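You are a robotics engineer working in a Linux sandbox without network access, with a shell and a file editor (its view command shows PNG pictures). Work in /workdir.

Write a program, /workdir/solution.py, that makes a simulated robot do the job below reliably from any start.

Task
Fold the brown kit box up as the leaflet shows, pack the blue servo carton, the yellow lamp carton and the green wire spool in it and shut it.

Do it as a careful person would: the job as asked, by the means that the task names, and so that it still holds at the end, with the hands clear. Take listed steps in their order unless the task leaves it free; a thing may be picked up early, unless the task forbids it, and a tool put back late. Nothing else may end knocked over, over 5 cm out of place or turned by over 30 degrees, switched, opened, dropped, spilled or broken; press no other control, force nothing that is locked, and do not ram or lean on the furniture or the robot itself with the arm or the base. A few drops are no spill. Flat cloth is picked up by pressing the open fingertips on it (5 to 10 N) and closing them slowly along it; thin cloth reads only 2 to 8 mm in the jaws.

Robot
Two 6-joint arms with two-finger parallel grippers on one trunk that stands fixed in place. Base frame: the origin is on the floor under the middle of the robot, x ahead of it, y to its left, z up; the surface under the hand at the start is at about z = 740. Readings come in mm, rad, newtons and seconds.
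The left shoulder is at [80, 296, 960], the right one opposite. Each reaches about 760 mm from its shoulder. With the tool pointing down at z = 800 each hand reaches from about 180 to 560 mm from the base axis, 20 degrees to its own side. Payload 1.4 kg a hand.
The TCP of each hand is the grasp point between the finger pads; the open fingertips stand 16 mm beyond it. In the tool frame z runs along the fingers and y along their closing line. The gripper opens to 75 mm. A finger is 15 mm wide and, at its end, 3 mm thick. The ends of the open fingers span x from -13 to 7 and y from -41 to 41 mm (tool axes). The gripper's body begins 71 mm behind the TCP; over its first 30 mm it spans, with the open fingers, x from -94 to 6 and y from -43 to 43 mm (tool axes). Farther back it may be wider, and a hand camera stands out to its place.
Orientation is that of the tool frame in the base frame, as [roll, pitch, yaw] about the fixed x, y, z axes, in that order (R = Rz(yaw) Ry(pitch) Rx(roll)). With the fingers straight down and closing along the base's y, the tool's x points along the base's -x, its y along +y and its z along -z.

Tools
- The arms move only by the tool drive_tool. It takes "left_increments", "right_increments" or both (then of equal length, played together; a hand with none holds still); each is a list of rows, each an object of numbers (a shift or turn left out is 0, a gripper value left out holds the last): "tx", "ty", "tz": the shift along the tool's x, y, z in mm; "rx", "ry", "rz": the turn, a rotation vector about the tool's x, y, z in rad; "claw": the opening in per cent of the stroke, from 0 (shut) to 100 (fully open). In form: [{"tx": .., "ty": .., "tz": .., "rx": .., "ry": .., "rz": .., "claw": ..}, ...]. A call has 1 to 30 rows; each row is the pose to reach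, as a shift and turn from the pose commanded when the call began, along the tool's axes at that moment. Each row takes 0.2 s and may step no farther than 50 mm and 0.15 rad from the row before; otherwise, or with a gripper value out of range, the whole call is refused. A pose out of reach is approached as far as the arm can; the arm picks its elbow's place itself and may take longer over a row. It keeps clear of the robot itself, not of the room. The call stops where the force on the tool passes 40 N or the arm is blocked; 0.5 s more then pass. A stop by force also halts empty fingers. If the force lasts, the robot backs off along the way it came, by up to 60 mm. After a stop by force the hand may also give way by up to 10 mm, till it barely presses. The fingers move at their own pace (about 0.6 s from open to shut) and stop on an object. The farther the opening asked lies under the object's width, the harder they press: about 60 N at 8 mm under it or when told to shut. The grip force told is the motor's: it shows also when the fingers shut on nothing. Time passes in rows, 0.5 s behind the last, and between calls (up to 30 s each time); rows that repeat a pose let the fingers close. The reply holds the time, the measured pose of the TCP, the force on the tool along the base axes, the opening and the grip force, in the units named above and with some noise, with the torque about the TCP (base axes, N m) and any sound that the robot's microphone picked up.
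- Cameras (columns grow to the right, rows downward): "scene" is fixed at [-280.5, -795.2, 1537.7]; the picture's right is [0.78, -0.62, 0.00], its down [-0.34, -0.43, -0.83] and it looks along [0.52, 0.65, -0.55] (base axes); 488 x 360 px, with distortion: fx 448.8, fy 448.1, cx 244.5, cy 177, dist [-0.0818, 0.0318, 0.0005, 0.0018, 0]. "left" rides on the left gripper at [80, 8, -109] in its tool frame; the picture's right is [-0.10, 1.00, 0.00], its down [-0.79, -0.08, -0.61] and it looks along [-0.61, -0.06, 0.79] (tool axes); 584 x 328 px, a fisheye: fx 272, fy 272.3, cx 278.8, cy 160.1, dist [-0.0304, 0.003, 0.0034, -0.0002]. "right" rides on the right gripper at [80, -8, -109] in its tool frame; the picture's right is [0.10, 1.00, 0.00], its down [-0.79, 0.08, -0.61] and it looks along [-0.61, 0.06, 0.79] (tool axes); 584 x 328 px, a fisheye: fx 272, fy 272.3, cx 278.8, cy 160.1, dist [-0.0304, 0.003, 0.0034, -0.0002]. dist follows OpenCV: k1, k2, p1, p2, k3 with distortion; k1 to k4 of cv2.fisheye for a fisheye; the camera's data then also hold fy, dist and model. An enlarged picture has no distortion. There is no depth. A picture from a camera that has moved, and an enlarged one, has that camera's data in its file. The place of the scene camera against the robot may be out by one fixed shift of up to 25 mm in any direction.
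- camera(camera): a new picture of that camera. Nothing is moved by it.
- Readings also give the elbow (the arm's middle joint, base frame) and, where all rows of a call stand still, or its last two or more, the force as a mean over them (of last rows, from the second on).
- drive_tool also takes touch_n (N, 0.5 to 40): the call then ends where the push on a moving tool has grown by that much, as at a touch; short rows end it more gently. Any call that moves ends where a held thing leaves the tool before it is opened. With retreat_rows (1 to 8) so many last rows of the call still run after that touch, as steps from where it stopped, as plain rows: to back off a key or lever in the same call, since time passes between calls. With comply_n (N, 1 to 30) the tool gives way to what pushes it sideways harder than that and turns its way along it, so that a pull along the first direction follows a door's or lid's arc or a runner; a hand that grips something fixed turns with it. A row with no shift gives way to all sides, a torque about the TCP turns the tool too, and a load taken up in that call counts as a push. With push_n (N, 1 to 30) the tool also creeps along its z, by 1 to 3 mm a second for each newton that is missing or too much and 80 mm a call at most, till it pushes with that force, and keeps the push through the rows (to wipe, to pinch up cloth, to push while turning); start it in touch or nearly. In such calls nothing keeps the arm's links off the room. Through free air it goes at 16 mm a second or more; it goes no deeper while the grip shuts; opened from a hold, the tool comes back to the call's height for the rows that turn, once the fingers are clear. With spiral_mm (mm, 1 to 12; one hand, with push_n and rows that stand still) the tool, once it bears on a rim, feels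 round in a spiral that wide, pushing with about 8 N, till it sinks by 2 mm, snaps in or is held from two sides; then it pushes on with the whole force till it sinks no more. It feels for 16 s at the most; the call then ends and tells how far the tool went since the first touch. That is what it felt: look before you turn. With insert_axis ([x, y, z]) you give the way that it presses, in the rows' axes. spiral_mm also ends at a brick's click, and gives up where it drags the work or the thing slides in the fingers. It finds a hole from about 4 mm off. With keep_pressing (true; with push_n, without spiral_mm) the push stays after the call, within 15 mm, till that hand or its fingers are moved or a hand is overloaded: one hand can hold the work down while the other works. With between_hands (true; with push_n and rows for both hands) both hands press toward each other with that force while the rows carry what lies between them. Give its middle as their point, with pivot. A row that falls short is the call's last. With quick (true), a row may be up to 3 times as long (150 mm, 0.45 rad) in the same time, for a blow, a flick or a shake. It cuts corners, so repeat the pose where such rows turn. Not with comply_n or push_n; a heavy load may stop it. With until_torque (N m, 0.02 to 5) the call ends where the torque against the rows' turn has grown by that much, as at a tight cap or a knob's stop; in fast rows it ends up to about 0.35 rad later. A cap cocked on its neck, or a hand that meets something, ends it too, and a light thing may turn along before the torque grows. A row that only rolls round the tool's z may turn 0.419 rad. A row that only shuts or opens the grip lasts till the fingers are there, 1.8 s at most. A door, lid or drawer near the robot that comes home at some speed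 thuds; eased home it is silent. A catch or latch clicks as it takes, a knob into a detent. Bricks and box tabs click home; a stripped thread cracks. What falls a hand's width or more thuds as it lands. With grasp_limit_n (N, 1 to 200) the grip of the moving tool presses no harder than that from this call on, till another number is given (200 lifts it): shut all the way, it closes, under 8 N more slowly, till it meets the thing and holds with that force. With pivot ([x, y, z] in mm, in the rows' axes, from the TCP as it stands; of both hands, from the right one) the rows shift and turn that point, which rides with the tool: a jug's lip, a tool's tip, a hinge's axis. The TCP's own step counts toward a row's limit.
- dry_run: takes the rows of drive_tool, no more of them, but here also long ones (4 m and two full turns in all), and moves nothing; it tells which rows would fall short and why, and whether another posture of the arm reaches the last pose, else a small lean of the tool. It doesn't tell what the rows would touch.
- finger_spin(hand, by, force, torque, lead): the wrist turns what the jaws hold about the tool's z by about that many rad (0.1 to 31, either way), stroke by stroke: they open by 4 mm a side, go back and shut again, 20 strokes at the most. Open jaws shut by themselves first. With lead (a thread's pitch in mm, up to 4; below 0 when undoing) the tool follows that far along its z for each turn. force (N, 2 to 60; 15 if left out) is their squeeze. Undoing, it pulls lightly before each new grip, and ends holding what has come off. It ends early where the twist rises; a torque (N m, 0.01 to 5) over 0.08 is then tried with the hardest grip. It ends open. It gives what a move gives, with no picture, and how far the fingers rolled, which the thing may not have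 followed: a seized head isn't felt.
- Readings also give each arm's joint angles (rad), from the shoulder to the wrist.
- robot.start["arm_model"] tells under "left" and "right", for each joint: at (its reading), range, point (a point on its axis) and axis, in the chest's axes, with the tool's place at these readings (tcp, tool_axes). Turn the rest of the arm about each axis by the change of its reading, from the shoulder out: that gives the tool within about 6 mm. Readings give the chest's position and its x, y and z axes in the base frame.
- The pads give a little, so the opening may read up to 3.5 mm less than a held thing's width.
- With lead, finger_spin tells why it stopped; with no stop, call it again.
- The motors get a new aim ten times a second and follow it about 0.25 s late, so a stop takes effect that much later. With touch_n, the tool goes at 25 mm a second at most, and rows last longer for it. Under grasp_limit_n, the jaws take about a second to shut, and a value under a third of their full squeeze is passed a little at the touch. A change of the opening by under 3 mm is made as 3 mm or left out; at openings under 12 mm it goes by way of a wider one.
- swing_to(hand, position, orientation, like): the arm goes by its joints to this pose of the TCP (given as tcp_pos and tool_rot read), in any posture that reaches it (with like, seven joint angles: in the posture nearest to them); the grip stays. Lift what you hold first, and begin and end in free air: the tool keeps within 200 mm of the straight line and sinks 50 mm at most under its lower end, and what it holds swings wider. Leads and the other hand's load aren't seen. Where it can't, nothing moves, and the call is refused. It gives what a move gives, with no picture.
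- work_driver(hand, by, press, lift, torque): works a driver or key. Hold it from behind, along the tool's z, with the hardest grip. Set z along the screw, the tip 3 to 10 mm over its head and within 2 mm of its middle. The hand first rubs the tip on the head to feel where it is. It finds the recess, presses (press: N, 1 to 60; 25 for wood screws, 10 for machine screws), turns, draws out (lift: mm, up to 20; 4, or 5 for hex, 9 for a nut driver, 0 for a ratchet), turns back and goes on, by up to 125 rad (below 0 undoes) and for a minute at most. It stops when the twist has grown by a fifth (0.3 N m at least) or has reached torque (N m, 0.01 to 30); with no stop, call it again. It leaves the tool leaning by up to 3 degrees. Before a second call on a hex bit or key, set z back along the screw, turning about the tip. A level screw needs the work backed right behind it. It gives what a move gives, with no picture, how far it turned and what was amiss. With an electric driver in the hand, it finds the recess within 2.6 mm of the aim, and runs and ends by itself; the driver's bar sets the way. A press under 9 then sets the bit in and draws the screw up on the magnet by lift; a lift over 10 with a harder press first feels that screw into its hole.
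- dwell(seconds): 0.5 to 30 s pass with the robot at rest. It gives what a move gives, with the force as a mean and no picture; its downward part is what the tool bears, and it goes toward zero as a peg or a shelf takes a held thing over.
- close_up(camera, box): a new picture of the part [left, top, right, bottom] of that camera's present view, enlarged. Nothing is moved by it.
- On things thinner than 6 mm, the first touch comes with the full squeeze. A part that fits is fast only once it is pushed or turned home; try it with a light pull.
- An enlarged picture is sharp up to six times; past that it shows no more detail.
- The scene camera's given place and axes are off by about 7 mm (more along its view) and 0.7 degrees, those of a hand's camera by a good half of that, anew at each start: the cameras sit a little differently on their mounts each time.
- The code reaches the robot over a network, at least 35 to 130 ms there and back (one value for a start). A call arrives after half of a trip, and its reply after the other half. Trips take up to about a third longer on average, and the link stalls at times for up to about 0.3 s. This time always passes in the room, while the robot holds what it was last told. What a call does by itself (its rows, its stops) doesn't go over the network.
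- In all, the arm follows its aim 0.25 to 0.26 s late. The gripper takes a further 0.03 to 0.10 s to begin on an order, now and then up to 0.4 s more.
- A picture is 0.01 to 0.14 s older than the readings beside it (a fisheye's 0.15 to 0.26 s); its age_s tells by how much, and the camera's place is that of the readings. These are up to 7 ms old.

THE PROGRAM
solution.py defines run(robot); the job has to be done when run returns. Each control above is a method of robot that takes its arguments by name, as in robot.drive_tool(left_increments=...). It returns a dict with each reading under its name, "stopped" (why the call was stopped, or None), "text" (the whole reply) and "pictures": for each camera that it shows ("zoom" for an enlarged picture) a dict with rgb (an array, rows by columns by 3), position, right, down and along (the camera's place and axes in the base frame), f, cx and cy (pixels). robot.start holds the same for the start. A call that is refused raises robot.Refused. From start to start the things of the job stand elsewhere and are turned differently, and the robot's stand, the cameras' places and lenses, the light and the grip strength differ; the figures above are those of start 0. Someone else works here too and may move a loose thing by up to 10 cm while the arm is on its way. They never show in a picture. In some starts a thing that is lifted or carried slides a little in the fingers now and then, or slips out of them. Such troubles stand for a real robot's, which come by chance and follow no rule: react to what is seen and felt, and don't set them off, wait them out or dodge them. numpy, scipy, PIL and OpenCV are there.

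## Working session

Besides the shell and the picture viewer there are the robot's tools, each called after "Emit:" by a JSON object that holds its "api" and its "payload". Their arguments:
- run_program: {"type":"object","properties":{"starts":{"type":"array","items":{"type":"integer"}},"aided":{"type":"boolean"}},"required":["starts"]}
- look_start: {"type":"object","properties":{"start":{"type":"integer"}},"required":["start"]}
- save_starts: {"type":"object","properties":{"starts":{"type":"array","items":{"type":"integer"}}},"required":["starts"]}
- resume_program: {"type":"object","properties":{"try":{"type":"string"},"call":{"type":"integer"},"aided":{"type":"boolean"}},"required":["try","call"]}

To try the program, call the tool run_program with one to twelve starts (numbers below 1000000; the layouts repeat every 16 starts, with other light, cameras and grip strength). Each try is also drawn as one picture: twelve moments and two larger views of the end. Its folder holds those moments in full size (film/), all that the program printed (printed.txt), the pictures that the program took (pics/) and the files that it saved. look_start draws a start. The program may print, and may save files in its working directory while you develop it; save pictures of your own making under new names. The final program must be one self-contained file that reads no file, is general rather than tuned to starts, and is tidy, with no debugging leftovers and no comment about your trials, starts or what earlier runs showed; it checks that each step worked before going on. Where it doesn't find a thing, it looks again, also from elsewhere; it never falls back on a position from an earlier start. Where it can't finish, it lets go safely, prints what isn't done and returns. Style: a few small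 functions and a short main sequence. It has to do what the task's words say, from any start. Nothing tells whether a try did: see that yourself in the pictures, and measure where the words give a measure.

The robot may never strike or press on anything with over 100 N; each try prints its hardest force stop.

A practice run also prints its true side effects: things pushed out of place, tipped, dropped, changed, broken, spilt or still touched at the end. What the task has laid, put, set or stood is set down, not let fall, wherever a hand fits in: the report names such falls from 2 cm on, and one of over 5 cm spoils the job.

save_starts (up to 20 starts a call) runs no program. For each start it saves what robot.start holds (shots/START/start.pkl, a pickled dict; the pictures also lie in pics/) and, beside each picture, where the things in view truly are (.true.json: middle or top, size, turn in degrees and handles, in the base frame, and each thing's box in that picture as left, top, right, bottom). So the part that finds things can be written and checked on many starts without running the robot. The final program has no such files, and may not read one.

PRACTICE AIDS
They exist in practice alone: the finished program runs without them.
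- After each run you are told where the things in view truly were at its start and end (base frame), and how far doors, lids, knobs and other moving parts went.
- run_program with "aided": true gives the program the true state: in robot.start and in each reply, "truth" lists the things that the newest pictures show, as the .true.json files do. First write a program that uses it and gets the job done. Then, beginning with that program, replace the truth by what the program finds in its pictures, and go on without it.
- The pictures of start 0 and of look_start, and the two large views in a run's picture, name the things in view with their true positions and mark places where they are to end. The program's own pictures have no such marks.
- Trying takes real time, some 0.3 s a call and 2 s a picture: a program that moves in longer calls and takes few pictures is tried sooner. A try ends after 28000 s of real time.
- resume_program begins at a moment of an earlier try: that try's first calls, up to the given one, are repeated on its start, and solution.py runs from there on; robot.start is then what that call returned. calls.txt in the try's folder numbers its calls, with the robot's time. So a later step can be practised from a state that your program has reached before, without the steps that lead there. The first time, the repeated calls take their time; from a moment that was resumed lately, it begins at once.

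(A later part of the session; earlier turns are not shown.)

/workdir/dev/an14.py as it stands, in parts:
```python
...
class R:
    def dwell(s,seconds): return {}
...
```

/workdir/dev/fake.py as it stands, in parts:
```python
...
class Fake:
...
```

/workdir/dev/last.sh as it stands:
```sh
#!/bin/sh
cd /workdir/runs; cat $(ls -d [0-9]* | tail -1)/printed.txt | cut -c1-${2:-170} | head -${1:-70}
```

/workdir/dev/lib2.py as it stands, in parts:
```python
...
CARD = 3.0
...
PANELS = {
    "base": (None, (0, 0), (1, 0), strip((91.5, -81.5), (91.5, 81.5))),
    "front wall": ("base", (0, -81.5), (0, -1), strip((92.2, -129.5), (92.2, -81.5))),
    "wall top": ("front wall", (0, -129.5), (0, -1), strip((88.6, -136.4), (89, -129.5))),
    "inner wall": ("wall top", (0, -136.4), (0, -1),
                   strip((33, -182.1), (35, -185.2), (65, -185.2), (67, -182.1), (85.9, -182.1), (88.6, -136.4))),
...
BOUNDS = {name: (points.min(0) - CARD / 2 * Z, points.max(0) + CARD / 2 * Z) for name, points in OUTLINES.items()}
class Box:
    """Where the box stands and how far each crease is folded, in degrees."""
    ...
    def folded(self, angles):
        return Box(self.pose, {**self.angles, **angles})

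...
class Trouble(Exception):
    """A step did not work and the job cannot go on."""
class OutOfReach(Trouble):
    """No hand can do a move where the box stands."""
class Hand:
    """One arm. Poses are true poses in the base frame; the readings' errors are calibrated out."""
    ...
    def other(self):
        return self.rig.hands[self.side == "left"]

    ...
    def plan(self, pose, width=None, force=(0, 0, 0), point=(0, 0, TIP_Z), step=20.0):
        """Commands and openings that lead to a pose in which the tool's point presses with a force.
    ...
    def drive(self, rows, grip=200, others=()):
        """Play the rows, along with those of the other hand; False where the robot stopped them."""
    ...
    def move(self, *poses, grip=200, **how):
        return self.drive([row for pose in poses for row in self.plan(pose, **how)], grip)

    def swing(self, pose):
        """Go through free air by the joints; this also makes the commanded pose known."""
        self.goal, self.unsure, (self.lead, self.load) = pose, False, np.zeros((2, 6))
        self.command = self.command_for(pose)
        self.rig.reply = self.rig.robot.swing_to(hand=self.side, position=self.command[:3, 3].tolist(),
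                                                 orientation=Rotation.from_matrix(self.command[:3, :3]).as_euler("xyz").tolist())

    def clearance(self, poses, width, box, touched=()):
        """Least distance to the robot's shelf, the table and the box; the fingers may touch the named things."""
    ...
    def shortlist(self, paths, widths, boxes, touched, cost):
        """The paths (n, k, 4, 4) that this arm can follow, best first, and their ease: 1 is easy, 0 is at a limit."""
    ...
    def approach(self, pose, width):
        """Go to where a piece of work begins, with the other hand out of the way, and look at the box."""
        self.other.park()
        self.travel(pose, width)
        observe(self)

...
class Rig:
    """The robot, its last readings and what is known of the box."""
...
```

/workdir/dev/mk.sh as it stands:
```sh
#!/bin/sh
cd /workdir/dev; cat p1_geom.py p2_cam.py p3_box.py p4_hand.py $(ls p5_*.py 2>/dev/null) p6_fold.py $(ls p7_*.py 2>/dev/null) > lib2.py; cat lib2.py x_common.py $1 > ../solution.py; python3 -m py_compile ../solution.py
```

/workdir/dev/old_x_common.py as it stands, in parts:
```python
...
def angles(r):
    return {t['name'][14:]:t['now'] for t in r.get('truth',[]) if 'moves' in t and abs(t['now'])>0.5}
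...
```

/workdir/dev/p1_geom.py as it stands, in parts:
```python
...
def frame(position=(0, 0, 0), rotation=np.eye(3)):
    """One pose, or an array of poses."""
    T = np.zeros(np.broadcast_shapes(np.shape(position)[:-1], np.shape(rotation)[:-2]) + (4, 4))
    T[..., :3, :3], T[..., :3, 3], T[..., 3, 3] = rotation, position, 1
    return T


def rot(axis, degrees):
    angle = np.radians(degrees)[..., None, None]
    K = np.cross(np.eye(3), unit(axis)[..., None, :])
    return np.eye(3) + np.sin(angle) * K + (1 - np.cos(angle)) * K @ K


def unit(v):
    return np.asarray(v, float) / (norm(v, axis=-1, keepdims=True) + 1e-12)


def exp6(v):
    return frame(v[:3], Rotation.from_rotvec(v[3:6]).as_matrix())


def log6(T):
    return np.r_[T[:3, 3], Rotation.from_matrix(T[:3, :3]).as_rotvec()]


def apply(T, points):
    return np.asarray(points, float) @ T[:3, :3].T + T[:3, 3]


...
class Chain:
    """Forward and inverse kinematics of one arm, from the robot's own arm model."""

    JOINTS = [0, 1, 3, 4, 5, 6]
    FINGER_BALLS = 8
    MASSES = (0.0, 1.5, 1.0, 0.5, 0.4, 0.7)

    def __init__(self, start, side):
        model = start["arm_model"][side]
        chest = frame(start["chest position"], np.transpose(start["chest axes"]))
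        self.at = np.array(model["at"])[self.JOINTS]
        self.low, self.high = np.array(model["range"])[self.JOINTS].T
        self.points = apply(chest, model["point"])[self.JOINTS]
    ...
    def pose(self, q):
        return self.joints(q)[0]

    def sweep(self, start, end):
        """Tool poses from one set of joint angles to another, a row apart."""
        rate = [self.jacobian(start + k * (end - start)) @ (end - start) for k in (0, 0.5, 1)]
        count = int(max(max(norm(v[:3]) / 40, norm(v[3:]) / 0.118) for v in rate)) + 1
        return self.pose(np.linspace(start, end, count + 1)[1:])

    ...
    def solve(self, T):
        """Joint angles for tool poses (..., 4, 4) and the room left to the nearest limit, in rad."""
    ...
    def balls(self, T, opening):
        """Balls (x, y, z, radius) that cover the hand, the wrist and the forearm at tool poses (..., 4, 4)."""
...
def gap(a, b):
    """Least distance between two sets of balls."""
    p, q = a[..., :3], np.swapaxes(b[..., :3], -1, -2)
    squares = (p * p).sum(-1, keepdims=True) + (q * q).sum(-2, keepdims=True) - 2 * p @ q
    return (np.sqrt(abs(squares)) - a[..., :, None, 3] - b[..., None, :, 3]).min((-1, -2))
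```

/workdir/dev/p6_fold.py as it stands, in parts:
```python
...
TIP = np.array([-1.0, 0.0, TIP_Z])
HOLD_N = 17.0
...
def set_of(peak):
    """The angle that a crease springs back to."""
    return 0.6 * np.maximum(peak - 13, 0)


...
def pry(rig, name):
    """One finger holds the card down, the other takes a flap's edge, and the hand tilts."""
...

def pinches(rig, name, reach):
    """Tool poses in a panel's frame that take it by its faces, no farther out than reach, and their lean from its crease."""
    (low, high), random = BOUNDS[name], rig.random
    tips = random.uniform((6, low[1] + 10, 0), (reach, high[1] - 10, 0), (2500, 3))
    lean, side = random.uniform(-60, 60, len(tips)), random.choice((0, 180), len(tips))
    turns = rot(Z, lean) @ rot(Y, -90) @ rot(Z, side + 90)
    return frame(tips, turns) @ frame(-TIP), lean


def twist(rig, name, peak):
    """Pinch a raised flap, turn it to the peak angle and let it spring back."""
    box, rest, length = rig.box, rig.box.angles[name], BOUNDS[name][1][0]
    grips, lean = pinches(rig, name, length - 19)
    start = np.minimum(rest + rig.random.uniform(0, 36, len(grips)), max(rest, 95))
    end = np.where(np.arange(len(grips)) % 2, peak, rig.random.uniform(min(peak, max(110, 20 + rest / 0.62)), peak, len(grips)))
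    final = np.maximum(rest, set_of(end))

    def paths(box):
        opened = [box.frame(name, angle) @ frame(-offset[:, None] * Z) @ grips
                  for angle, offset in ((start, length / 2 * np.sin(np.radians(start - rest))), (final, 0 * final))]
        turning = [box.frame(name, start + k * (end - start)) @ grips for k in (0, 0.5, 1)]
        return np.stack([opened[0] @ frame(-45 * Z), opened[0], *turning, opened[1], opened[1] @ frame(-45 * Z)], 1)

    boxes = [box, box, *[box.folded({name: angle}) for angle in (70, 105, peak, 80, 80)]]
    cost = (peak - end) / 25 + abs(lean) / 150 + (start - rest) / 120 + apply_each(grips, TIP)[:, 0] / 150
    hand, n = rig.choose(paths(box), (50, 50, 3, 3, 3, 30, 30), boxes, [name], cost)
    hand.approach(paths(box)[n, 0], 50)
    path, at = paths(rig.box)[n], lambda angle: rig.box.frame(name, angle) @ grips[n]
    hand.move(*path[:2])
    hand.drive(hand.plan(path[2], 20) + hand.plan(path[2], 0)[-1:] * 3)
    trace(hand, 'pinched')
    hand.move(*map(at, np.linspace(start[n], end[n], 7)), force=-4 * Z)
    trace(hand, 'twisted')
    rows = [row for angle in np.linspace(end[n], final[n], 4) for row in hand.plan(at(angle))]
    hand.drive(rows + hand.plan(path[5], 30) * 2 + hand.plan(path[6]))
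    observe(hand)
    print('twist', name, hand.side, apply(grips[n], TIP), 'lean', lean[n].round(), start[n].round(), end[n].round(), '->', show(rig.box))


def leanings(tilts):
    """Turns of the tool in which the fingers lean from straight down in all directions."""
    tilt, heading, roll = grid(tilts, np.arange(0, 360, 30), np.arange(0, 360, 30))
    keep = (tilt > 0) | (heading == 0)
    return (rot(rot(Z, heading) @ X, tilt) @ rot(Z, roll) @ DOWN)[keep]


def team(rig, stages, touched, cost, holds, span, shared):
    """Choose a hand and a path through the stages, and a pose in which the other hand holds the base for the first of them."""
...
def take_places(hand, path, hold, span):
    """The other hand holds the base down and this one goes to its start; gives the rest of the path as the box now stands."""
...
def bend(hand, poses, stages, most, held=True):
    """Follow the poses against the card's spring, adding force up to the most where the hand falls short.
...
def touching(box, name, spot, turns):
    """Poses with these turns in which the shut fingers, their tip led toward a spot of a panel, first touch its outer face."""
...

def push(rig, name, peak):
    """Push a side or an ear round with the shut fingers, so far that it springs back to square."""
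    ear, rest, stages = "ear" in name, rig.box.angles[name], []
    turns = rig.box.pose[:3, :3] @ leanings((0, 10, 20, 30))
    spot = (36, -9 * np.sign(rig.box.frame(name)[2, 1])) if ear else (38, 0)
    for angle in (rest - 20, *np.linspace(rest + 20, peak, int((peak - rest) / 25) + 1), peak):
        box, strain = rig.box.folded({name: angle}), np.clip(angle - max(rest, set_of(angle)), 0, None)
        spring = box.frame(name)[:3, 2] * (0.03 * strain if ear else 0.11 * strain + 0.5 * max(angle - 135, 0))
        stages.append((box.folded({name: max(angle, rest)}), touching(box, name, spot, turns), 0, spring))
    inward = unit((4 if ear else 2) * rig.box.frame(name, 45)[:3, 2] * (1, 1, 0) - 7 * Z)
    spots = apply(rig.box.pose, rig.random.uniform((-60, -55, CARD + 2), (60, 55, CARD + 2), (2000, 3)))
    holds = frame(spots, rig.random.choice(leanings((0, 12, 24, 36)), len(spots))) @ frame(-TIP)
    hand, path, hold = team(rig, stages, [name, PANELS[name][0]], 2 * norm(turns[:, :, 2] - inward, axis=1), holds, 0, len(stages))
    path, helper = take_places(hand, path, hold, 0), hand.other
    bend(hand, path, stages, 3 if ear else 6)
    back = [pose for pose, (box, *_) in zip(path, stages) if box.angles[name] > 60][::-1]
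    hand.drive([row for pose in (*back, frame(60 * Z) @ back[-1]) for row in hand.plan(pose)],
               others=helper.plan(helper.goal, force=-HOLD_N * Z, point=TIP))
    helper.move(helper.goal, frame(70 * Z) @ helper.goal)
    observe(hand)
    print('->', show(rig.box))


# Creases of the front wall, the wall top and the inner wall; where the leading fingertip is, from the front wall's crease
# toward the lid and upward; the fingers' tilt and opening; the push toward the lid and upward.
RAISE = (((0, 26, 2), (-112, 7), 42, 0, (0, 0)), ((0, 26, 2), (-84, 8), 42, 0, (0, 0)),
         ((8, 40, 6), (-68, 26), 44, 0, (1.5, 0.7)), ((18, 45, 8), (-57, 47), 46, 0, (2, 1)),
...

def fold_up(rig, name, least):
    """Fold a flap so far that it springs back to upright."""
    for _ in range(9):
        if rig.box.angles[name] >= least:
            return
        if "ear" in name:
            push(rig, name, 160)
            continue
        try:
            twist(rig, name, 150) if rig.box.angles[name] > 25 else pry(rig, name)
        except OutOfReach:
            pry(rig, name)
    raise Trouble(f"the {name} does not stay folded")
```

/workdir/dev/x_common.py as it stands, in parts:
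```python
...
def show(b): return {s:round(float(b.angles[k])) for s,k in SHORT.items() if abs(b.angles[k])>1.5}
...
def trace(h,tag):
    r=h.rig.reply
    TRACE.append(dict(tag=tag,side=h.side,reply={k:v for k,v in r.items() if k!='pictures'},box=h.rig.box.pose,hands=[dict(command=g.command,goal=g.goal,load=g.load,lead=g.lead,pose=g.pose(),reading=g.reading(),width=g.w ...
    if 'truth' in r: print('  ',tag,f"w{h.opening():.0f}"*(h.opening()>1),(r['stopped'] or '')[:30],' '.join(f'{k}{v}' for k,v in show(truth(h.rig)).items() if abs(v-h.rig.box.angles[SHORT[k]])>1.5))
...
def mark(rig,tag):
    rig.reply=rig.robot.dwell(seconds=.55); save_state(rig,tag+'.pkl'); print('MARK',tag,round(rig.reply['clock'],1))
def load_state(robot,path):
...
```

Emit:
{"api": "resume_program", "payload": {"try": "033_start2", "call": 143, "aided": true}}

```text
start 2: the program ran to its end; ended at 341 s after 45 calls; force stops 0; side effects: none; picture: runs/042_start2/film.png
truly, at the start (base frame, mm): brown kit box middle [414.0, -106.0, 741.0], turned -162.0 degrees; blue servo carton middle [397.0, 198.0, 751.0], turned -97.0 degrees; brown kit box inside top [414.0, -108.0, 743.0], turned -162.0 degrees; yellow lamp carton middle [583.0, 174.0, 750.0], turned 151.0 degrees; green wire spool middle [484.0, 276.0, 751.0], turned 77.0 degrees; brown kit box right front ear middle [271.0, -38.0, 741.0], turned to -0.0 degrees (shut 90.0, open 0.0); brown kit box right side middle [303.0, -141.0, 741.0], turned to 0.0 degrees (shut 90.0, open 0.0); brown kit box front wall middle [382.0, -5.0, 741.0], turned to -0.0 degrees (shut 90.0, open 0.0); brown kit box wall top middle [374.0, 21.0, 741.0], turned to -0.0 degrees (shut 90.0, open 0.0); brown kit box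 inner wall middle [366.0, 47.0, 741.0], turned to 0.0 degrees (shut 90.0, open 0.0); brown kit box right back ear middle [335.0, -241.0, 741.0], turned to 0.0 degrees (shut 90.0, open 0.0); brown kit box back wall middle [446.0, -207.0, 741.0], turned to -0.0 degrees (shut 90.0, open 0.0); brown kit box left front ear middle [492.0, 31.0, 741.0], turned to -0.0 degrees (shut 90.0, open 0.0); brown kit box left side middle [524.0, -71.0, 741.0], turned to 0.0 degrees (shut 90.0, open 0.0); brown kit box right lid wing middle [376.0, -338.0, 741.0], turned to 0.0 degrees (shut 90.0, open 0.0); brown kit box left back ear middle [556.0, -172.0, 741.0], turned to 0.0 degrees (shut 90.0, open 0.0)
truly, at the end (base frame, mm): brown kit box middle [382.0, -139.0, 741.0], turned -159.0 degrees; brown kit box inside top [382.0, -140.0, 743.0], turned -159.0 degrees; yellow lamp carton middle [583.0, 174.0, 750.0], turned 151.0 degrees; green wire spool middle [484.0, 276.0, 751.0], turned 77.0 degrees; brown kit box left side middle [467.0, -106.0, 766.0], turned to 90.7 degrees (shut 90.0, open 0.0); brown kit box right front ear middle [253.0, -73.0, 765.0], turned to -3.1 degrees (shut 90.0, open 0.0); brown kit box right side middle [293.0, -172.0, 765.0], turned to 82.5 degrees (shut 90.0, open 0.0); brown kit box front wall middle [344.0, -40.0, 742.0], turned to 0.3 degrees (shut 90.0, open 0.0); brown kit box left back ear middle [519.0, -192.0, 766.0], turned to -40.1 degrees (shut 90.0, open 0.0); brown kit box wall top middle [334.0, -14.0, 742.0], turned to 0.1 degrees (shut 90.0, open 0.0); brown kit box left front ear middle [448.0, -5.0, 766.0], turned to -40.0 degrees (shut 90.0, open 0.0); brown kit box inner wall middle [324.0, 11.0, 742.0], turned to 0.0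 degrees (shut 90.0, open 0.0); brown kit box right back ear middle [330.0, -271.0, 765.0], turned to -3.0 degrees (shut 90.0, open 0.0); brown kit box back wall middle [420.0, -237.0, 742.0], turned to 0.1 degrees (shut 90.0, open 0.0); brown kit box left lid wing middle [555.0, -296.0, 742.0], turned to 0.2 degrees (shut 90.0, open 0.0); box leaflet middle [744.0, -144.0, 873.0], turned -97.0 degrees
truly, parts that move: brown kit box right front ear turns from 90 (shut) to 0 (open) degrees: -0 at the start, -14.8 to -0 on the way, -3.1 at the end; brown kit box right side turns from 90 (shut) to 0 (open) degrees: 0 at the start, 0 to 141.1 on the way, 82.5 at the end; brown kit box front wall turns from 90 (shut) to 0 (open) degrees: -0 at the start, -0 to 0.3 on the way, 0.3 at the end; brown kit box wall top turns from 90 (shut) to 0 (open) degrees: -0 at the start, -0 to 0.1 on the way, 0.1 at the end; brown kit box inner wall turns from 90 (shut) to 0 (open) degrees: 0 at the start, 0 to 0 on the way, 0 at the end; brown kit box right back ear turns from 90 (shut) to 0 (open) degrees: 0 at the start, -14.8 to 0 on the way, -3 at the end; brown kit box back wall turns from 90 (shut) to 0 (open) degrees: -0 at the start, -0.2 to 0.1 on the way, 0.1 at the end; brown kit box left front ear turns from 90 (shut) to 0 (open) degrees: -0 at the start, -78.8 to -0 on the way, -40 at the end
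team -1.47
hold right [-11.8  27.1   2.6] [-0.19, -0.55, -0.81]
work left [[-0.5, -0.75, -0.43], [0.0, 0.5, -0.87], [128.12, -8.75, 35.8]]
   [0. 0. 0.] [0. 0. 0.] lag[-2.2  0.5  0.3] [0. 0. 0.]   
   [-2.2 -0.  -0.2] [-0.2  0.1 -0. ] lag[4.  2.3 4. ] [-0.9  0.7  0.1]   rs100
   [-2.2 -0.  -0.2] [ 0.2 -0.2  0.6] lag[3.1 2.8 4.1] [-0.7  1.  -0.1]   rs100
   [-4.  -0.  -2.1] [ 0.5 -0.4  1.1] lag[7.7 3.6 1.9] [-1.   0.7  0.2]   rs128
   [-4.  -0.  -2.1] [ 1.  -0.2  1.2] lag[7.1 3.4 1.8] [-0.8 -0.  -0.1]   rs128
   [-5.8 -0.  -6.6] [ 1.5 -0.1  1.4] lag[ 0.4  2.3 -0.3] [-0.2  0.5 -0.2]   rs138 rfe-5 rbe-5
   [ -7.   -0.  -19.2] [1.5 0.3 1. ] lag[-26.    3.6   3.4] [ 0.1  0.2 -0.1]   rs141 rfe-15 rbe-15
   [ -7.   -0.  -19.2] [-0.4  0.8  0.5] lag[-26.3   3.5   4.1] [ 0.2  0.7 -0.7]   rs141 rfe-14 rbe-14
   [ -7.   -0.  -19.2] [-2.3  1.3  0.1] lag[-25.7   4.2   4.3] [ 0.8 -0.6 -0.6]   rs141 rfe-14 rbe-14
   [ -7.   -0.  -19.2] [-4.2  1.8 -0.3] lag[-24.9   2.9   4.2] [ 0.8 -0.5 -0.7]   rs141 rfe-14 rbe-14
-> {'rs': 82, 'rfe': -3, 'rbe': -3, 'ls': 78}
MARK over1 299.8
team -0.16
hold left [ 52.8 -60.7   5.3] [-0.39, 0.13, -0.91]
work right [[-0.0, -0.98, 0.17], [-0.0, -0.17, -0.98], [-123.19, 1.79, 42.38]]
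   [0. 0. 0.] [0. 0. 0.] lag[-1.2  0.7  0.3] [-0.  0.  0.]   
   [ 2.2 -0.  -0.3] [-0.1  0.1  0. ] lag[-5.2 -0.2  2.9] [-2.2 -0.3  0.2]   ls105
   [ 4.  -0.  -2.3] [-0.3  0.1  0.3] lag[-12.1  -1.5   4.2] [-2.7 -0.4  0.1]   ls134
   [ 4.  -0.  -2.3] [-1.  -0.1  0.5] lag[-12.8  -0.8   3.4] [-2.5 -0.5 -0. ]   ls132
   [ 6.6 -0.  -8.7] [-1.8 -0.3  0.6] lag[-2.8 -1.3 -0.5] [-2.9 -1.  -0.5]   ls141 lfe-12 lbe-12
   [  6.   -0.  -22.3] [-2.  -0.5  0.2] lag[ 0.2 -2.7 -6.7] [-3.  -0.6 -0.2]   ls150 lfe-37 lbe-37
   [  6.   -0.  -22.3] [-2.4 -1.2 -1.5] lag[-3.5 -0.8 -0.1] [-2.8 -1.  -0.4]   ls161 lfe-78 lbe-78
   [  6.   -0.  -22.3] [-2.7 -1.4 -1.8] lag[-3.5 -0.4  0.2] [-2.7 -1.2 -0.3]   ls161 lfe-79 lbe-79
-> {'rs': 82, 'rfe': -3, 'rbe': -3, 'ls': 91, 'lfe': -40, 'lbe': -40}
MARK over2 338.6
TROUBLE the work is out of reach of two hands
MARK end 340.5
```

```bash
cd /workdir/dev; ./last.sh 70 170
```

```text
team -1.47
hold right [-11.8  27.1   2.6] [-0.19, -0.55, -0.81]
work left [[-0.5, -0.75, -0.43], [0.0, 0.5, -0.87], [128.12, -8.75, 35.8]]
   [0. 0. 0.] [0. 0. 0.] lag[-2.2  0.5  0.3] [0. 0. 0.]   
   [-2.2 -0.  -0.2] [-0.2  0.1 -0. ] lag[4.  2.3 4. ] [-0.9  0.7  0.1]   rs100
   [-2.2 -0.  -0.2] [ 0.2 -0.2  0.6] lag[3.1 2.8 4.1] [-0.7  1.  -0.1]   rs100
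   [-4.  -0.  -2.1] [ 0.5 -0.4  1.1] lag[7.7 3.6 1.9] [-1.   0.7  0.2]   rs128
   [-4.  -0.  -2.1] [ 1.  -0.2  1.2] lag[7.1 3.4 1.8] [-0.8 -0.  -0.1]   rs128
   [-5.8 -0.  -6.6] [ 1.5 -0.1  1.4] lag[ 0.4  2.3 -0.3] [-0.2  0.5 -0.2]   rs138 rfe-5 rbe-5
   [ -7.   -0.  -19.2] [1.5 0.3 1. ] lag[-26.    3.6   3.4] [ 0.1  0.2 -0.1]   rs141 rfe-15 rbe-15
   [ -7.   -0.  -19.2] [-0.4  0.8  0.5] lag[-26.3   3.5   4.1] [ 0.2  0.7 -0.7]   rs141 rfe-14 rbe-14
   [ -7.   -0.  -19.2] [-2.3  1.3  0.1] lag[-25.7   4.2   4.3] [ 0.8 -0.6 -0.6]   rs141 rfe-14 rbe-14
   [ -7.   -0.  -19.2] [-4.2  1.8 -0.3] lag[-24.9   2.9   4.2] [ 0.8 -0.5 -0.7]   rs141 rfe-14 rbe-14
-> {'rs': 82, 'rfe': -3, 'rbe': -3, 'ls': 78}
MARK over1 299.8
team -0.16
hold left [ 52.8 -60.7   5.3] [-0.39, 0.13, -0.91]
work right [[-0.0, -0.98, 0.17], [-0.0, -0.17, -0.98], [-123.19, 1.79, 42.38]]
   [0. 0. 0.] [0. 0. 0.] lag[-1.2  0.7  0.3] [-0.  0.  0.]   
   [ 2.2 -0.  -0.3] [-0.1  0.1  0. ] lag[-5.2 -0.2  2.9] [-2.2 -0.3  0.2]   ls105
   [ 4.  -0.  -2.3] [-0.3  0.1  0.3] lag[-12.1  -1.5   4.2] [-2.7 -0.4  0.1]   ls134
   [ 4.  -0.  -2.3] [-1.  -0.1  0.5] lag[-12.8  -0.8   3.4] [-2.5 -0.5 -0. ]   ls132
   [ 6.6 -0.  -8.7] [-1.8 -0.3  0.6] lag[-2.8 -1.3 -0.5] [-2.9 -1.  -0.5]   ls141 lfe-12 lbe-12
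   [  6.   -0.  -22.3] [-2.  -0.5  0.2] lag[ 0.2 -2.7 -6.7] [-3.  -0.6 -0.2]   ls150 lfe-37 lbe-37
   [  6.   -0.  -22.3] [-2.4 -1.2 -1.5] lag[-3.5 -0.8 -0.1] [-2.8 -1.  -0.4]   ls161 lfe-78 lbe-78
   [  6.   -0.  -22.3] [-2.7 -1.4 -1.8] lag[-3.5 -0.4  0.2] [-2.7 -1.2 -0.3]   ls161 lfe-79 lbe-79
-> {'rs': 82, 'rfe': -3, 'rbe': -3, 'ls': 91, 'lfe': -40, 'lbe': -40}
MARK over2 338.6
TROUBLE the work is out of reach of two hands
MARK end 340.5
```

```bash
cd /workdir/dev; python3 - <<'EOF'
s=open('p6_fold.py').read()
s=s.replace('''    hand.move(*map(at, np.linspace(start[n], end[n], 7)), force=-4 * Z)
    trace(hand, 'twisted')
''','''    hand.drive([row for angle in np.linspace(start[n], end[n], 7) for row in hand.plan(at(angle), force=-(2 + 10 * (angle / 150) ** 3) * Z)])
    trace(hand, 'twisted')
    rig.reply = rig.robot.dwell(seconds=8)
    trace(hand, 'held')
''').replace("twist(rig, name, 150)","twist(rig, name, 153)")
open('p6_fold.py','w').write(s)
EOF
cat > x16.py <<'EOF'
def main(robot):
    rig=load_state(robot,'033_start2/side1.pkl')
    fold_up(rig,'left side',60); mark(rig,'side2')
    twist(rig,'left side',153);  mark(rig,'side3')
    twist(rig,'right side',153);  mark(rig,'side4')
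EOF
./mk.sh x16.py
```

```text
(no output)
```

Emit:
{"api": "resume_program", "payload": {"try": "033_start2", "call": 90, "aided": true}}

```text
start 2: the program ran to its end; ended at 288 s after 63 calls; force stops 0; side effects: none; picture: runs/043_start2/film.png
truly, at the start (base frame, mm): brown kit box middle [414.0, -106.0, 741.0], turned -162.0 degrees; blue servo carton middle [397.0, 198.0, 751.0], turned -97.0 degrees; brown kit box inside top [414.0, -108.0, 743.0], turned -162.0 degrees; yellow lamp carton middle [583.0, 174.0, 750.0], turned 151.0 degrees; green wire spool middle [484.0, 276.0, 751.0], turned 77.0 degrees; brown kit box right front ear middle [271.0, -38.0, 741.0], turned to -0.0 degrees (shut 90.0, open 0.0); brown kit box right side middle [303.0, -141.0, 741.0], turned to 0.0 degrees (shut 90.0, open 0.0); brown kit box front wall middle [382.0, -5.0, 741.0], turned to -0.0 degrees (shut 90.0, open 0.0); brown kit box wall top middle [374.0, 21.0, 741.0], turned to -0.0 degrees (shut 90.0, open 0.0); brown kit box inner wall middle [366.0, 47.0, 741.0], turned to 0.0 degrees (shut 90.0, open 0.0); brown kit box right back ear middle [335.0, -241.0, 741.0], turned to 0.0 degrees (shut 90.0, open 0.0); brown kit box back wall middle [446.0, -207.0, 741.0], turned to -0.0 degrees (shut 90.0, open 0.0); brown kit box left front ear middle [492.0, 31.0, 741.0], turned to -0.0 degrees (shut 90.0, open 0.0); brown kit box left side middle [524.0, -71.0, 741.0], turned to 0.0 degrees (shut 90.0, open 0.0); brown kit box right lid wing middle [376.0, -338.0, 741.0], turned to 0.0 degrees (shut 90.0, open 0.0); brown kit box left back ear middle [556.0, -172.0, 741.0], turned to 0.0 degrees (shut 90.0, open 0.0)
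truly, at the end (base frame, mm): brown kit box middle [351.0, -135.0, 742.0], turned -162.0 degrees; blue servo carton middle [397.0, 198.0, 751.0], turned -97.0 degrees; brown kit box inside top [352.0, -136.0, 743.0], turned -162.0 degrees; green wire spool middle [484.0, 276.0, 751.0], turned 77.0 degrees; brown kit box left side middle [445.0, -105.0, 765.0], turned to 73.7 degrees (shut 90.0, open 0.0); brown kit box left front ear middle [412.0, -2.0, 765.0], turned to 0.3 degrees (shut 90.0, open 0.0); brown kit box left back ear middle [477.0, -205.0, 765.0], turned to 0.1 degrees (shut 90.0, open 0.0); brown kit box front wall middle [319.0, -34.0, 742.0], turned to 0.2 degrees (shut 90.0, open 0.0); brown kit box wall top middle [311.0, -8.0, 742.0], turned to 0.1 degrees (shut 90.0, open 0.0); brown kit box inner wall middle [303.0, 18.0, 742.0], turned to 0.0 degrees (shut 90.0, open 0.0); brown kit box back wall middle [384.0, -235.0, 742.0], turned to -0.2 degrees (shut 90.0, open 0.0); brown kit box right side middle [259.0, -164.0, 765.0], turned to 76.1 degrees (shut 90.0, open 0.0); brown kit box right front ear middle [226.0, -62.0, 765.0], turned to -0.7 degrees (shut 90.0, open 0.0); brown kit box left lid wing middle [516.0, -302.0, 742.0], turned to 0.1 degrees (shut 90.0, open 0.0); brown kit box right back ear middle [290.0, -265.0, 765.0], turned to -0.8 degrees (shut 90.0, open 0.0); brown kit box lid middle [414.0, -331.0, 741.0], turned to 0.1 degrees (shut 90.0, open 0.0)
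truly, parts that move: brown kit box right front ear turns from 90 (shut) to 0 (open) degrees: -0 at the start, -5.9 to 0.1 on the way, -0.7 at the end; brown kit box right side turns from 90 (shut) to 0 (open) degrees: 0 at the start, 0 to 140.8 on the way, 76.1 at the end; brown kit box front wall turns from 90 (shut) to 0 (open) degrees: -0 at the start, -0 to 0.9 on the way, 0.2 at the end; brown kit box wall top turns from 90 (shut) to 0 (open) degrees: -0 at the start, -0 to 0.1 on the way, 0.1 at the end; brown kit box inner wall turns from 90 (shut) to 0 (open) degrees: 0 at the start, 0 to 0.1 on the way, 0 at the end; brown kit box right back ear turns from 90 (shut) to 0 (open) degrees: 0 at the start, -5.9 to 0 on the way, -0.8 at the end; brown kit box back wall turns from 90 (shut) to 0 (open) degrees: -0 at the start, -1.6 to 0.2 on the way, -0.2 at the end; brown kit box left front ear turns from 90 (shut) to 0 (open) degrees: -0 at the start, -0 to 1.4 on the way, 0.3 at the end
   squeezed w72  
   tilted w48  ls8
pry left side right along -19.333333333333336 lean 0 side -1 tilt 42 -> {'rs': 77, 'ls': 8}
   squeezed w68  
   tilted w45  ls12
pry left side right along -19.333333333333336 lean 0 side -1 tilt 42 -> {'rs': 77, 'ls': 12}
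   squeezed w71  
   tilted w47  ls20
pry left side right along -38.66666666666667 lean 0 side -1 tilt 42 -> {'rs': 77, 'ls': 20}
   squeezed w71  
   tilted w42  ls52
pry left side right along -19.333333333333336 lean 0 side -1 tilt 42 -> {'rs': 76, 'ls': 31}
   squeezed w68  
   tilted w46  ls88
pry left side right along -58.0 lean 18 side -1 tilt 35 -> {'rs': 76, 'ls': 44}
   squeezed w50  ls64
   tilted w3  ls121
pry left side right along -38.66666666666667 lean 0 side -1 tilt 35 -> {'rs': 76, 'ls': 64}
MARK side2 261.4
   pinched w2  ls73
   twisted w2  ls129
   held w2  ls130
twist left side right [17.  48.7  0. ] lean -13.0 74.0 130.0 -> {'rs': 76, 'ls': 74}
MARK side3 286.1
TROUBLE the work is out of reach
MARK end 287.6
```

```bash
cd /workdir/dev; python3 - <<'EOF'
s=open('p6_fold.py').read()
a=s.index('def pinches'); b=s.index('def leanings')
s=s[:a]+'''def pinches(rig, name):
    """Tool poses in a panel's frame that take it by its faces, and how awkward each is."""
    (low, high), random = BOUNDS[name], rig.random
    tips = random.uniform((max(6, high[0] - 45), low[1] + 10, 0), (high[0] - 19, high[1] - 10, 0), (1500, 3))
    lean, side = random.uniform(-60, 60, len(tips)), random.choice((0, 180), len(tips))
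    turns = rot(Z, lean) @ rot(Y, -90) @ rot(Z, side + 90)
    return frame(tips, turns) @ frame(-TIP), abs(lean) / 150 + (tips[:, 0] - high[0] + 45) / 150


def carry(rig, name, plans, press=3):
    """Pinch a raised panel and lead it through the states of one of the plans; each plan comes with its cost."""
    (grips, awkward), options = pinches(rig, name), []

    def path(states, grips):
        middle = (BOUNDS[name][1][0] - 12) * X
        opened = states[0].frame(name) @ frame(apply(inv(states[0].frame(name)) @ rig.box.frame(name), middle) * Z / 2) @ grips
        held = [state.frame(name) @ grips for state in states]
        return np.stack([opened @ frame(-45 * Z), opened, *held, held[-1], held[-1] @ frame(-45 * Z)], -3)

    for states, cost in plans:
        widths, boxes = (50, 50, *[3] * len(states), 30, 30), (rig.box, rig.box, *states, states[-1], states[-1])
        for hand in rig.hands:
            found, ease = hand.shortlist(path(states, grips), widths, boxes, [name], awkward)
            options += [(ease[0] - awkward[found[0]] - cost, hand, states, grips[found[0]])] if len(found) else []
    if not options:
        raise OutOfReach(f"the {name} is out of reach")
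    merit, hand, states, grip = max(options, key=lambda option: option[0])
    planned = rig.box.pose
    hand.approach(path(states, grip)[0], 50)
    states = [Box(state.pose @ inv(planned) @ rig.box.pose, state.angles) for state in states]
    poses = path(states, grip)
    print('carry', name, hand.side, round(merit, 2), apply(grip, TIP), grip[:3, 2], [show(s).get(''.join(w[0] for w in name.split())) for s in states])
    hand.move(*poses[:2])
    hand.drive(hand.plan(poses[2], 20) + hand.plan(poses[2], 0)[-1:] * 3)
    trace(hand, 'pinched')
    hand.move(*poses[2:-2], force=-press * Z)
    trace(hand, 'carried')
    hand.drive(hand.plan(poses[-2], 30) * 2 + hand.plan(poses[-1]))
    rig.box = states[-1]
    observe(hand)
    print('->', show(rig.box), rig.box.pose[:2, 3], np.degrees(np.arctan2(*rig.box.pose[1::-1, 0])).round())


def slide(rig, name, pose):
    """Take the box by a raised wall and slide it to a pose."""
    box, way, plans = rig.box, log6(inv(rig.box.pose) @ pose), []
    for angle in box.angles[name] + np.arange(0, 37, 12):
        states = [Box(box.pose @ exp6(k * way), {**box.angles, name: angle}) for k in np.linspace(0, 1, 4)]
        plans.append(([*states, Box(pose, box.angles)], abs(angle - box.angles[name]) / 100))
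    carry(rig, name, plans)


'''+s[b:]
a=s.index('def push'); b=s.index('# Creases of the front wall')
s=s[:a]+'''def push(rig, name, peak):
    """Push a side or an ear round with the shut fingers, so far that it springs back to square."""
    ear, rest, stages = "ear" in name, rig.box.angles[name], []
    turns = rig.box.pose[:3, :3] @ leanings((0, 10, 20, 30))
    spot = (36, -9 * np.sign(rig.box.frame(name)[2, 1])) if ear else (38, 0)
    for angle in (rest - 20, *np.linspace(rest + 20, peak - 12, int((peak - rest) / 25)), peak):
        box, strain = rig.box.folded({name: angle}), np.clip(angle - max(rest, set_of(angle)), 0, None)
        spring = box.frame(name)[:3, 2] * (0.03 * strain if ear else 0.11 * strain + 0.7 * max(angle - 136, 0))
        stages.append((box.folded({name: max(angle, rest)}), touching(box, name, spot, turns), 0, spring))
    inward = unit(rig.box.frame(name, 45)[:3, 2] * (1, 1, 0) - 1.8 * Z)
    spots = apply(rig.box.pose, rig.random.uniform((-60, -55, CARD + 2), (60, 55, CARD + 2), (2000, 3)))
    holds = frame(spots, rig.random.choice(leanings((0, 12, 24, 36)), len(spots))) @ frame(-TIP)
    hand, path, hold = team(rig, stages, [name, PANELS[name][0]], 2 * norm(turns[:, :, 2] - inward, axis=1), holds, 0, len(stages))
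    path, helper = take_places(hand, path, hold, 0), hand.other
    bend(hand, path, stages, 3)
    rig.reply = rig.robot.dwell(seconds=2 if ear else 6)
    trace(hand, 'held')
    back = [pose for pose, (box, *_) in zip(path, stages) if box.angles[name] > 60][::-1]
    hand.drive([row for pose in (*back, frame(60 * Z) @ back[-1]) for row in hand.plan(pose)],
               others=helper.plan(helper.goal, force=-HOLD_N * Z, point=TIP))
    helper.move(helper.goal, frame(70 * Z) @ helper.goal)
    observe(hand)
    print('->', show(rig.box))


'''+s[b:]
a=s.index('def fold_up')
s=s[:a]+'''def fold_up(rig, name, least):
    """Fold a side or an ear so far that it springs back to square."""
    for _ in range(10):
        if rig.box.angles[name] >= least:
            return
        if "ear" in name or rig.box.angles[name] > 35:
            push(rig, name, 160 if "ear" in name else 147)
        else:
            pry(rig, name)
    raise Trouble(f"the {name} does not stay folded")
'''
open('p6_fold.py','w').write(s)
EOF
cat > x16.py <<'EOF'
def main(robot):
    rig=load_state(robot,'033_start2/side2.pkl')
    slide(rig,'left side',frame((400,-50,740),rot(Z,180))); mark(rig,'slid')
    push(rig,'right side',147)
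    push(rig,'left side',147); mark(rig,'sides')
    for n in ('right front ear','left front ear','right back ear','left back ear'):
        fold_up(rig,n,70); mark(rig,n.replace(' ','_'))
EOF
./mk.sh x16.py; cat > t6.py <<'EOF'
from fake import *
import time
globals().update({k:v for k,v in vars(S).items() if not k.startswith('__')})
S.observe=lambda h:None; S.trace=lambda *a:None
rb=Fake(2); rig=S.Rig(rb)
A={'right side':78,'left side':78}
for h in rig.hands: h.swing(h.home)
rig.box=Box(frame((382,-139,740),rot(Z,201)),A); slide(rig,'left side',frame((400,-50,740),rot(Z,180)))
for x,y,yaw in [(400,-50,180),(400,0,180)]:
  for name in ('right side','left side','right front ear','left front ear','right back ear','left back ear'):
    rig.box=Box(frame((x,y,740),rot(Z,yaw)),A); t=time.time(); print((x,y,yaw),name)
    try:
        for h in rig.hands: h.swing(h.home)
        S.push(rig,name,160 if 'ear' in name else 147)
    except Trouble as e: print(e)
EOF
OMP_NUM_THREADS=1 python3 t6.py 2>&1 | grep -v "^->\|^hold" | cut -c1-150
```

```text
carry left side right 0.34 [ 28.9 -49.1   0. ] [-0.9  0.4  0. ] [90, 90, 90, 90, 78]
(400, -50, 180) right side
team -0.25
work left [[-0.5, -0.87, -0.0], [-0.3, 0.17, -0.94], [125.78, -3.6, 42.57]]
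(400, -50, 180) left side
team -0.75
work right [[-0.03, -0.95, 0.3], [0.17, -0.3, -0.94], [-123.18, 3.78, 43.57]]
(400, -50, 180) right front ear
team -0.14
work left [[-0.5, -0.87, -0.0], [-0.3, 0.17, -0.94], [121.77, -111.83, 26.85]]
(400, -50, 180) left front ear
team -0.21
no free way for the left hand
(400, -50, 180) right back ear
team -0.82
work right [[0.5, 0.75, -0.43], [-0.0, -0.5, -0.87], [128.81, 112.96, 22.94]]
(400, -50, 180) left back ear
team -0.12
work right [[-0.03, -0.95, 0.3], [0.17, -0.3, -0.94], [-121.08, 111.72, 26.98]]
(400, 0, 180) right side
team -0.03
work left [[-0.0, -1.0, -0.0], [-0.34, 0.0, -0.94], [123.97, -1.0, 44.47]]
(400, 0, 180) left side
team -1.22
no free way for the right hand
(400, 0, 180) right front ear
team -0.29
work left [[0.47, -0.81, -0.34], [-0.17, 0.3, -0.94], [124.28, -112.46, 25.75]]
(400, 0, 180) left front ear
team 0.07
work left [[-0.03, 0.95, 0.3], [0.17, 0.3, -0.94], [-122.77, -111.09, 26.62]]
(400, 0, 180) right back ear
team -0.27
work right [[-0.03, 0.98, -0.17], [-0.3, -0.17, -0.94], [122.13, 111.99, 26.7]]
(400, 0, 180) left back ear
team -0.01
work right [[-0.03, -0.95, 0.3], [0.17, -0.3, -0.94], [-121.08, 111.72, 26.98]]
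```

```bash
cd /workdir/dev; cat > t11.py <<'EOF'
from fake import *
import time
globals().update({k:v for k,v in vars(S).items() if not k.startswith('__')})
S.observe=lambda h:None; S.trace=lambda *a:None; S.print=lambda *a,**k:None
rb=Fake(2); rig=S.Rig(rb)
A={'right side':85,'left side':85}
R=np.random.default_rng(1); bad=0; n=0; t=time.time()
orig=S.Hand.route
def route(h,pose,width):
    try: return orig(h,pose,width)
    except Trouble:
        av=h.other.chain.balls(h.other.goal,h.other.width)
        T=h.chain.sweep(h.chain.solve(h.goal)[0],h.chain.solve(pose)[0])
        print(' ',h.side,h.chain.solve(h.goal)[0],h.chain.solve(pose)[0],'other',h.other.goal[:3,3],h.other.goal[:3,2],'\n  ',gap(h.chain.balls(T,width),av).round(),h.clearance(T,width,rig.box).round()); raise
S.Hand.route=route
for k in range(6):
  x,y,yaw=R.normal((400,-20,180),(20,40,12))
  for name in ('right side','left side','right front ear','left front ear','right back ear','left back ear'):
    rig.box=Box(frame((x,y,740),rot(Z,yaw)),A); n+=1
    try: S.push(rig,name,160 if 'ear' in name else 147)
    except Trouble as e:
        print(np.round((x,y,yaw)),name,e); bad+=1
        for h in rig.hands: h.swing(h.home)
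print(bad,n,time.time()-t,rb.t/n)
EOF
OMP_NUM_THREADS=1 python3 t11.py 2>&1 | cut -c1-250
```

```text
  right [-0.5 -0.   1.8  1.4  1.6  0. ] [0.2 1.2 0.7 1.5 1.1 1.6] other [326.6  61.1 761.7] [ 0.  -0.2 -1. ] 
   [330. 327. 323. 311. 293. 276. 261. 247. 229. 201. 173. 147. 123.] [18. 17. 15. 12.  9.  7.  5.  5.  6.  8. 10. 13. 15.]
[374.  16. 185.] left back ear no free way for the right hand
  left [-0.5 -0.   1.8  1.4  1.6  0. ] [0.2 1.2 0.7 1.3 1.1 1.3] other [358.  -33.9 760.6] [ 0.4  0.2 -0.9] 
   [339. 337. 334. 330. 306. 280. 254. 228. 202. 176. 152. 129. 108.] [18. 18. 16. 13.  9.  7.  6.  5.  6.  8. 10. 12. 15.]
[406. -19. 187.] left front ear no free way for the left hand
  left [-0.5 -0.   1.8  1.4  1.6  0. ] [0.3 1.2 0.6 1.4 1.2 1.7] other [318.3 -67.7 761.1] [ 0.2  0.1 -1. ] 
   [336. 322. 297. 271. 245. 219. 194. 170. 148. 128. 112. 100.  94.  93.] [19. 18. 16. 13. 10.  8.  6.  6.  6.  6.  8.  9. 11. 13.]
[385. -27. 174.] left front ear no free way for the left hand
3 36 315.67921257019043 30.13888888888885
```

```bash
cd /workdir/dev; sed -i 's/        balls = self.chain.balls(poses, width)\r\?$/        balls = self.chain.balls(poses, width)[..., :-Chain.UPPER_BALLS, :]/' p4_hand.py; sed -i 's/    FINGER_BALLS = 8/    FINGER_BALLS, UPPER_BALLS = 8, 3/' p1_geom.py; ./mk.sh x16.py; OMP_NUM_THREADS=1 python3 t11.py 2>&1 | cut -c1-250
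```

```text
0 36 92.55468606948853 33.14444444444436
```

Emit:
{"api": "resume_program", "payload": {"try": "033_start2", "call": 143, "aided": true}}

```text
start 2: the program ran to its end; ended at 305 s after 25 calls; force stops 1, the hardest at 40 N; side effects: none; picture: runs/044_start2/film.png
truly, at the start (base frame, mm): brown kit box middle [414.0, -106.0, 741.0], turned -162.0 degrees; blue servo carton middle [397.0, 198.0, 751.0], turned -97.0 degrees; brown kit box inside top [414.0, -108.0, 743.0], turned -162.0 degrees; yellow lamp carton middle [583.0, 174.0, 750.0], turned 151.0 degrees; green wire spool middle [484.0, 276.0, 751.0], turned 77.0 degrees; brown kit box right front ear middle [271.0, -38.0, 741.0], turned to -0.0 degrees (shut 90.0, open 0.0); brown kit box right side middle [303.0, -141.0, 741.0], turned to 0.0 degrees (shut 90.0, open 0.0); brown kit box front wall middle [382.0, -5.0, 741.0], turned to -0.0 degrees (shut 90.0, open 0.0); brown kit box wall top middle [374.0, 21.0, 741.0], turned to -0.0 degrees (shut 90.0, open 0.0); brown kit box inner wall middle [366.0, 47.0, 741.0], turned to 0.0 degrees (shut 90.0, open 0.0); brown kit box right back ear middle [335.0, -241.0, 741.0], turned to 0.0 degrees (shut 90.0, open 0.0); brown kit box back wall middle [446.0, -207.0, 741.0], turned to -0.0 degrees (shut 90.0, open 0.0); brown kit box left front ear middle [492.0, 31.0, 741.0], turned to -0.0 degrees (shut 90.0, open 0.0); brown kit box left side middle [524.0, -71.0, 741.0], turned to 0.0 degrees (shut 90.0, open 0.0); brown kit box right lid wing middle [376.0, -338.0, 741.0], turned to 0.0 degrees (shut 90.0, open 0.0); brown kit box left back ear middle [556.0, -172.0, 741.0], turned to 0.0 degrees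 (shut 90.0, open 0.0)
truly, at the end (base frame, mm): brown kit box middle [314.0, -105.0, 742.0], turned -156.0 degrees; blue servo carton middle [397.0, 198.0, 751.0], turned -97.0 degrees; brown kit box inside top [315.0, -107.0, 743.0], turned -156.0 degrees; yellow lamp carton middle [583.0, 174.0, 750.0], turned 151.0 degrees; green wire spool middle [484.0, 276.0, 751.0], turned 77.0 degrees; brown kit box right side middle [224.0, -145.0, 765.0], turned to 73.8 degrees (shut 90.0, open 0.0); brown kit box right front ear middle [181.0, -47.0, 764.0], turned to -0.7 degrees (shut 90.0, open 0.0); brown kit box right back ear middle [267.0, -241.0, 765.0], turned to -0.6 degrees (shut 90.0, open 0.0); brown kit box left side middle [415.0, -60.0, 757.0], turned to 38.1 degrees (shut 90.0, open 0.0); brown kit box left front ear middle [371.0, 38.0, 757.0], turned to 1.2 degrees (shut 90.0, open 0.0); brown kit box front wall middle [271.0, -9.0, 742.0], turned to 0.2 degrees (shut 90.0, open 0.0); brown kit box back wall middle [357.0, -202.0, 742.0], turned to -0.5 degrees (shut 90.0, open 0.0); brown kit box wall top middle [260.0, 16.0, 742.0], turned to 0.0 degrees (shut 90.0, open 0.0); brown kit box left back ear middle [457.0, -157.0, 757.0], turned to 1.0 degrees (shut 90.0, open 0.0); brown kit box inner wall middle [249.0, 41.0, 742.0], turned to 0.0 degrees (shut 90.0, open 0.0); brown kit box right lid wing middle [303.0, -339.0, 742.0], turned to 0.2 degrees (shut 90.0, open 0.0)
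truly, parts that move: brown kit box right front ear turns from 90 (shut) to 0 (open) degrees: -0 at the start, -0.7 to -0 on the way, -0.7 at the end; brown kit box right side turns from 90 (shut) to 0 (open) degrees: 0 at the start, 0 to 76.2 on the way, 73.8 at the end; brown kit box front wall turns from 90 (shut) to 0 (open) degrees: -0 at the start, -0 to 0.3 on the way, 0.2 at the end; brown kit box wall top turns from 90 (shut) to 0 (open) degrees: -0 at the start, -0 to 0.1 on the way, 0 at the end; brown kit box inner wall turns from 90 (shut) to 0 (open) degrees: 0 at the start, 0 to 0 on the way, 0 at the end; brown kit box right back ear turns from 90 (shut) to 0 (open) degrees: 0 at the start, -0.8 to 0 on the way, -0.6 at the end; brown kit box back wall turns from 90 (shut) to 0 (open) degrees: -0 at the start, -0.5 to 4.2 on the way, -0.5 at the end; brown kit box left front ear turns from 90 (shut) to 0 (open) degrees: -0 at the start, -0.8 to 1.2 on the way, 1.2 at the end
carry left side left 0.46 [15.5 21.4  0. ] [-0.7 -0.7  0. ] [78, 78, 78, 78, 78]
   pinched w2  
   carried w2  
-> {'rs': 76, 'ls': 77} [395.5 -52.3] -180.0
MARK slid 276.4
team 0.1
  SAYS 284.2 stopped in row 10 (left hand): the force on the tool passed its limit at 40 N (the readings are from after the stop); the commanded pose is now the measured one
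hold left [-13.7 -46.1   4.2] [0.26, 0.62, -0.74]
  SAYS 292.2 right hand out of reach, approached as far as the arm can: row 7 (row 7: the arm would meet the robot's body; short by 11.0 mm and 0.035 rad)
work right [[-0.0, 1.0, 0.0], [-0.34, 0.0, -0.94], [125.08, 1.0, 43.45]]
  SAYS 293.0 right hand out of reach, approached as far as the arm can: row 1 (row 1: the arm would meet the robot's body; short by 16.0 mm and 0.017 rad)
   held   
  SAYS 300.4 right hand out of reach, approached as far as the arm can: row 1 (row 1: the arm would meet the robot's body; short by 21.0 mm and 0.017 rad)
-> {'rs': 74, 'ls': 38}
TROUBLE the work is out of reach of two hands
MARK end 305.4
```

```bash
cd /workdir/dev; ./last.sh 100 150
```

```text
carry left side left 0.46 [15.5 21.4  0. ] [-0.7 -0.7  0. ] [78, 78, 78, 78, 78]
   pinched w2  
   carried w2  
-> {'rs': 76, 'ls': 77} [395.5 -52.3] -180.0
MARK slid 276.4
team 0.1
  SAYS 284.2 stopped in row 10 (left hand): the force on the tool passed its limit at 40 N (the readings are from after the stop); the commanded pose 
hold left [-13.7 -46.1   4.2] [0.26, 0.62, -0.74]
  SAYS 292.2 right hand out of reach, approached as far as the arm can: row 7 (row 7: the arm would meet the robot's body; short by 11.0 mm and 0.035 
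work right [[-0.0, 1.0, 0.0], [-0.34, 0.0, -0.94], [125.08, 1.0, 43.45]]
  SAYS 293.0 right hand out of reach, approached as far as the arm can: row 1 (row 1: the arm would meet the robot's body; short by 16.0 mm and 0.017 
   held   
  SAYS 300.4 right hand out of reach, approached as far as the arm can: row 1 (row 1: the arm would meet the robot's body; short by 21.0 mm and 0.017 
-> {'rs': 74, 'ls': 38}
TROUBLE the work is out of reach of two hands
MARK end 305.4
```

```bash
cd /workdir/dev; python3 - <<'EOF'
s=open('p6_fold.py').read()
s=s.replace('''        opened = states[0].frame(name) @ frame(apply(inv(states[0].frame(name)) @ rig.box.frame(name), middle) * Z / 2) @ grips
        held = [state.frame(name) @ grips for state in states]
        return np.stack([opened @ frame(-45 * Z), opened, *held, held[-1], held[-1] @ frame(-45 * Z)], -3)
''','''        held = [state.frame(name) for state in states]
        opened, away = held[0] @ frame(apply(inv(held[0]) @ rig.box.frame(name), middle) * Z / 2), frame(65 * X)
        return np.stack([panel @ grips for panel in (opened @ away, opened, *held, held[-1], held[-1] @ away)], -3)
''')
open('p6_fold.py','w').write(s)
EOF
./mk.sh x16.py
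```

```text
(no output)
```

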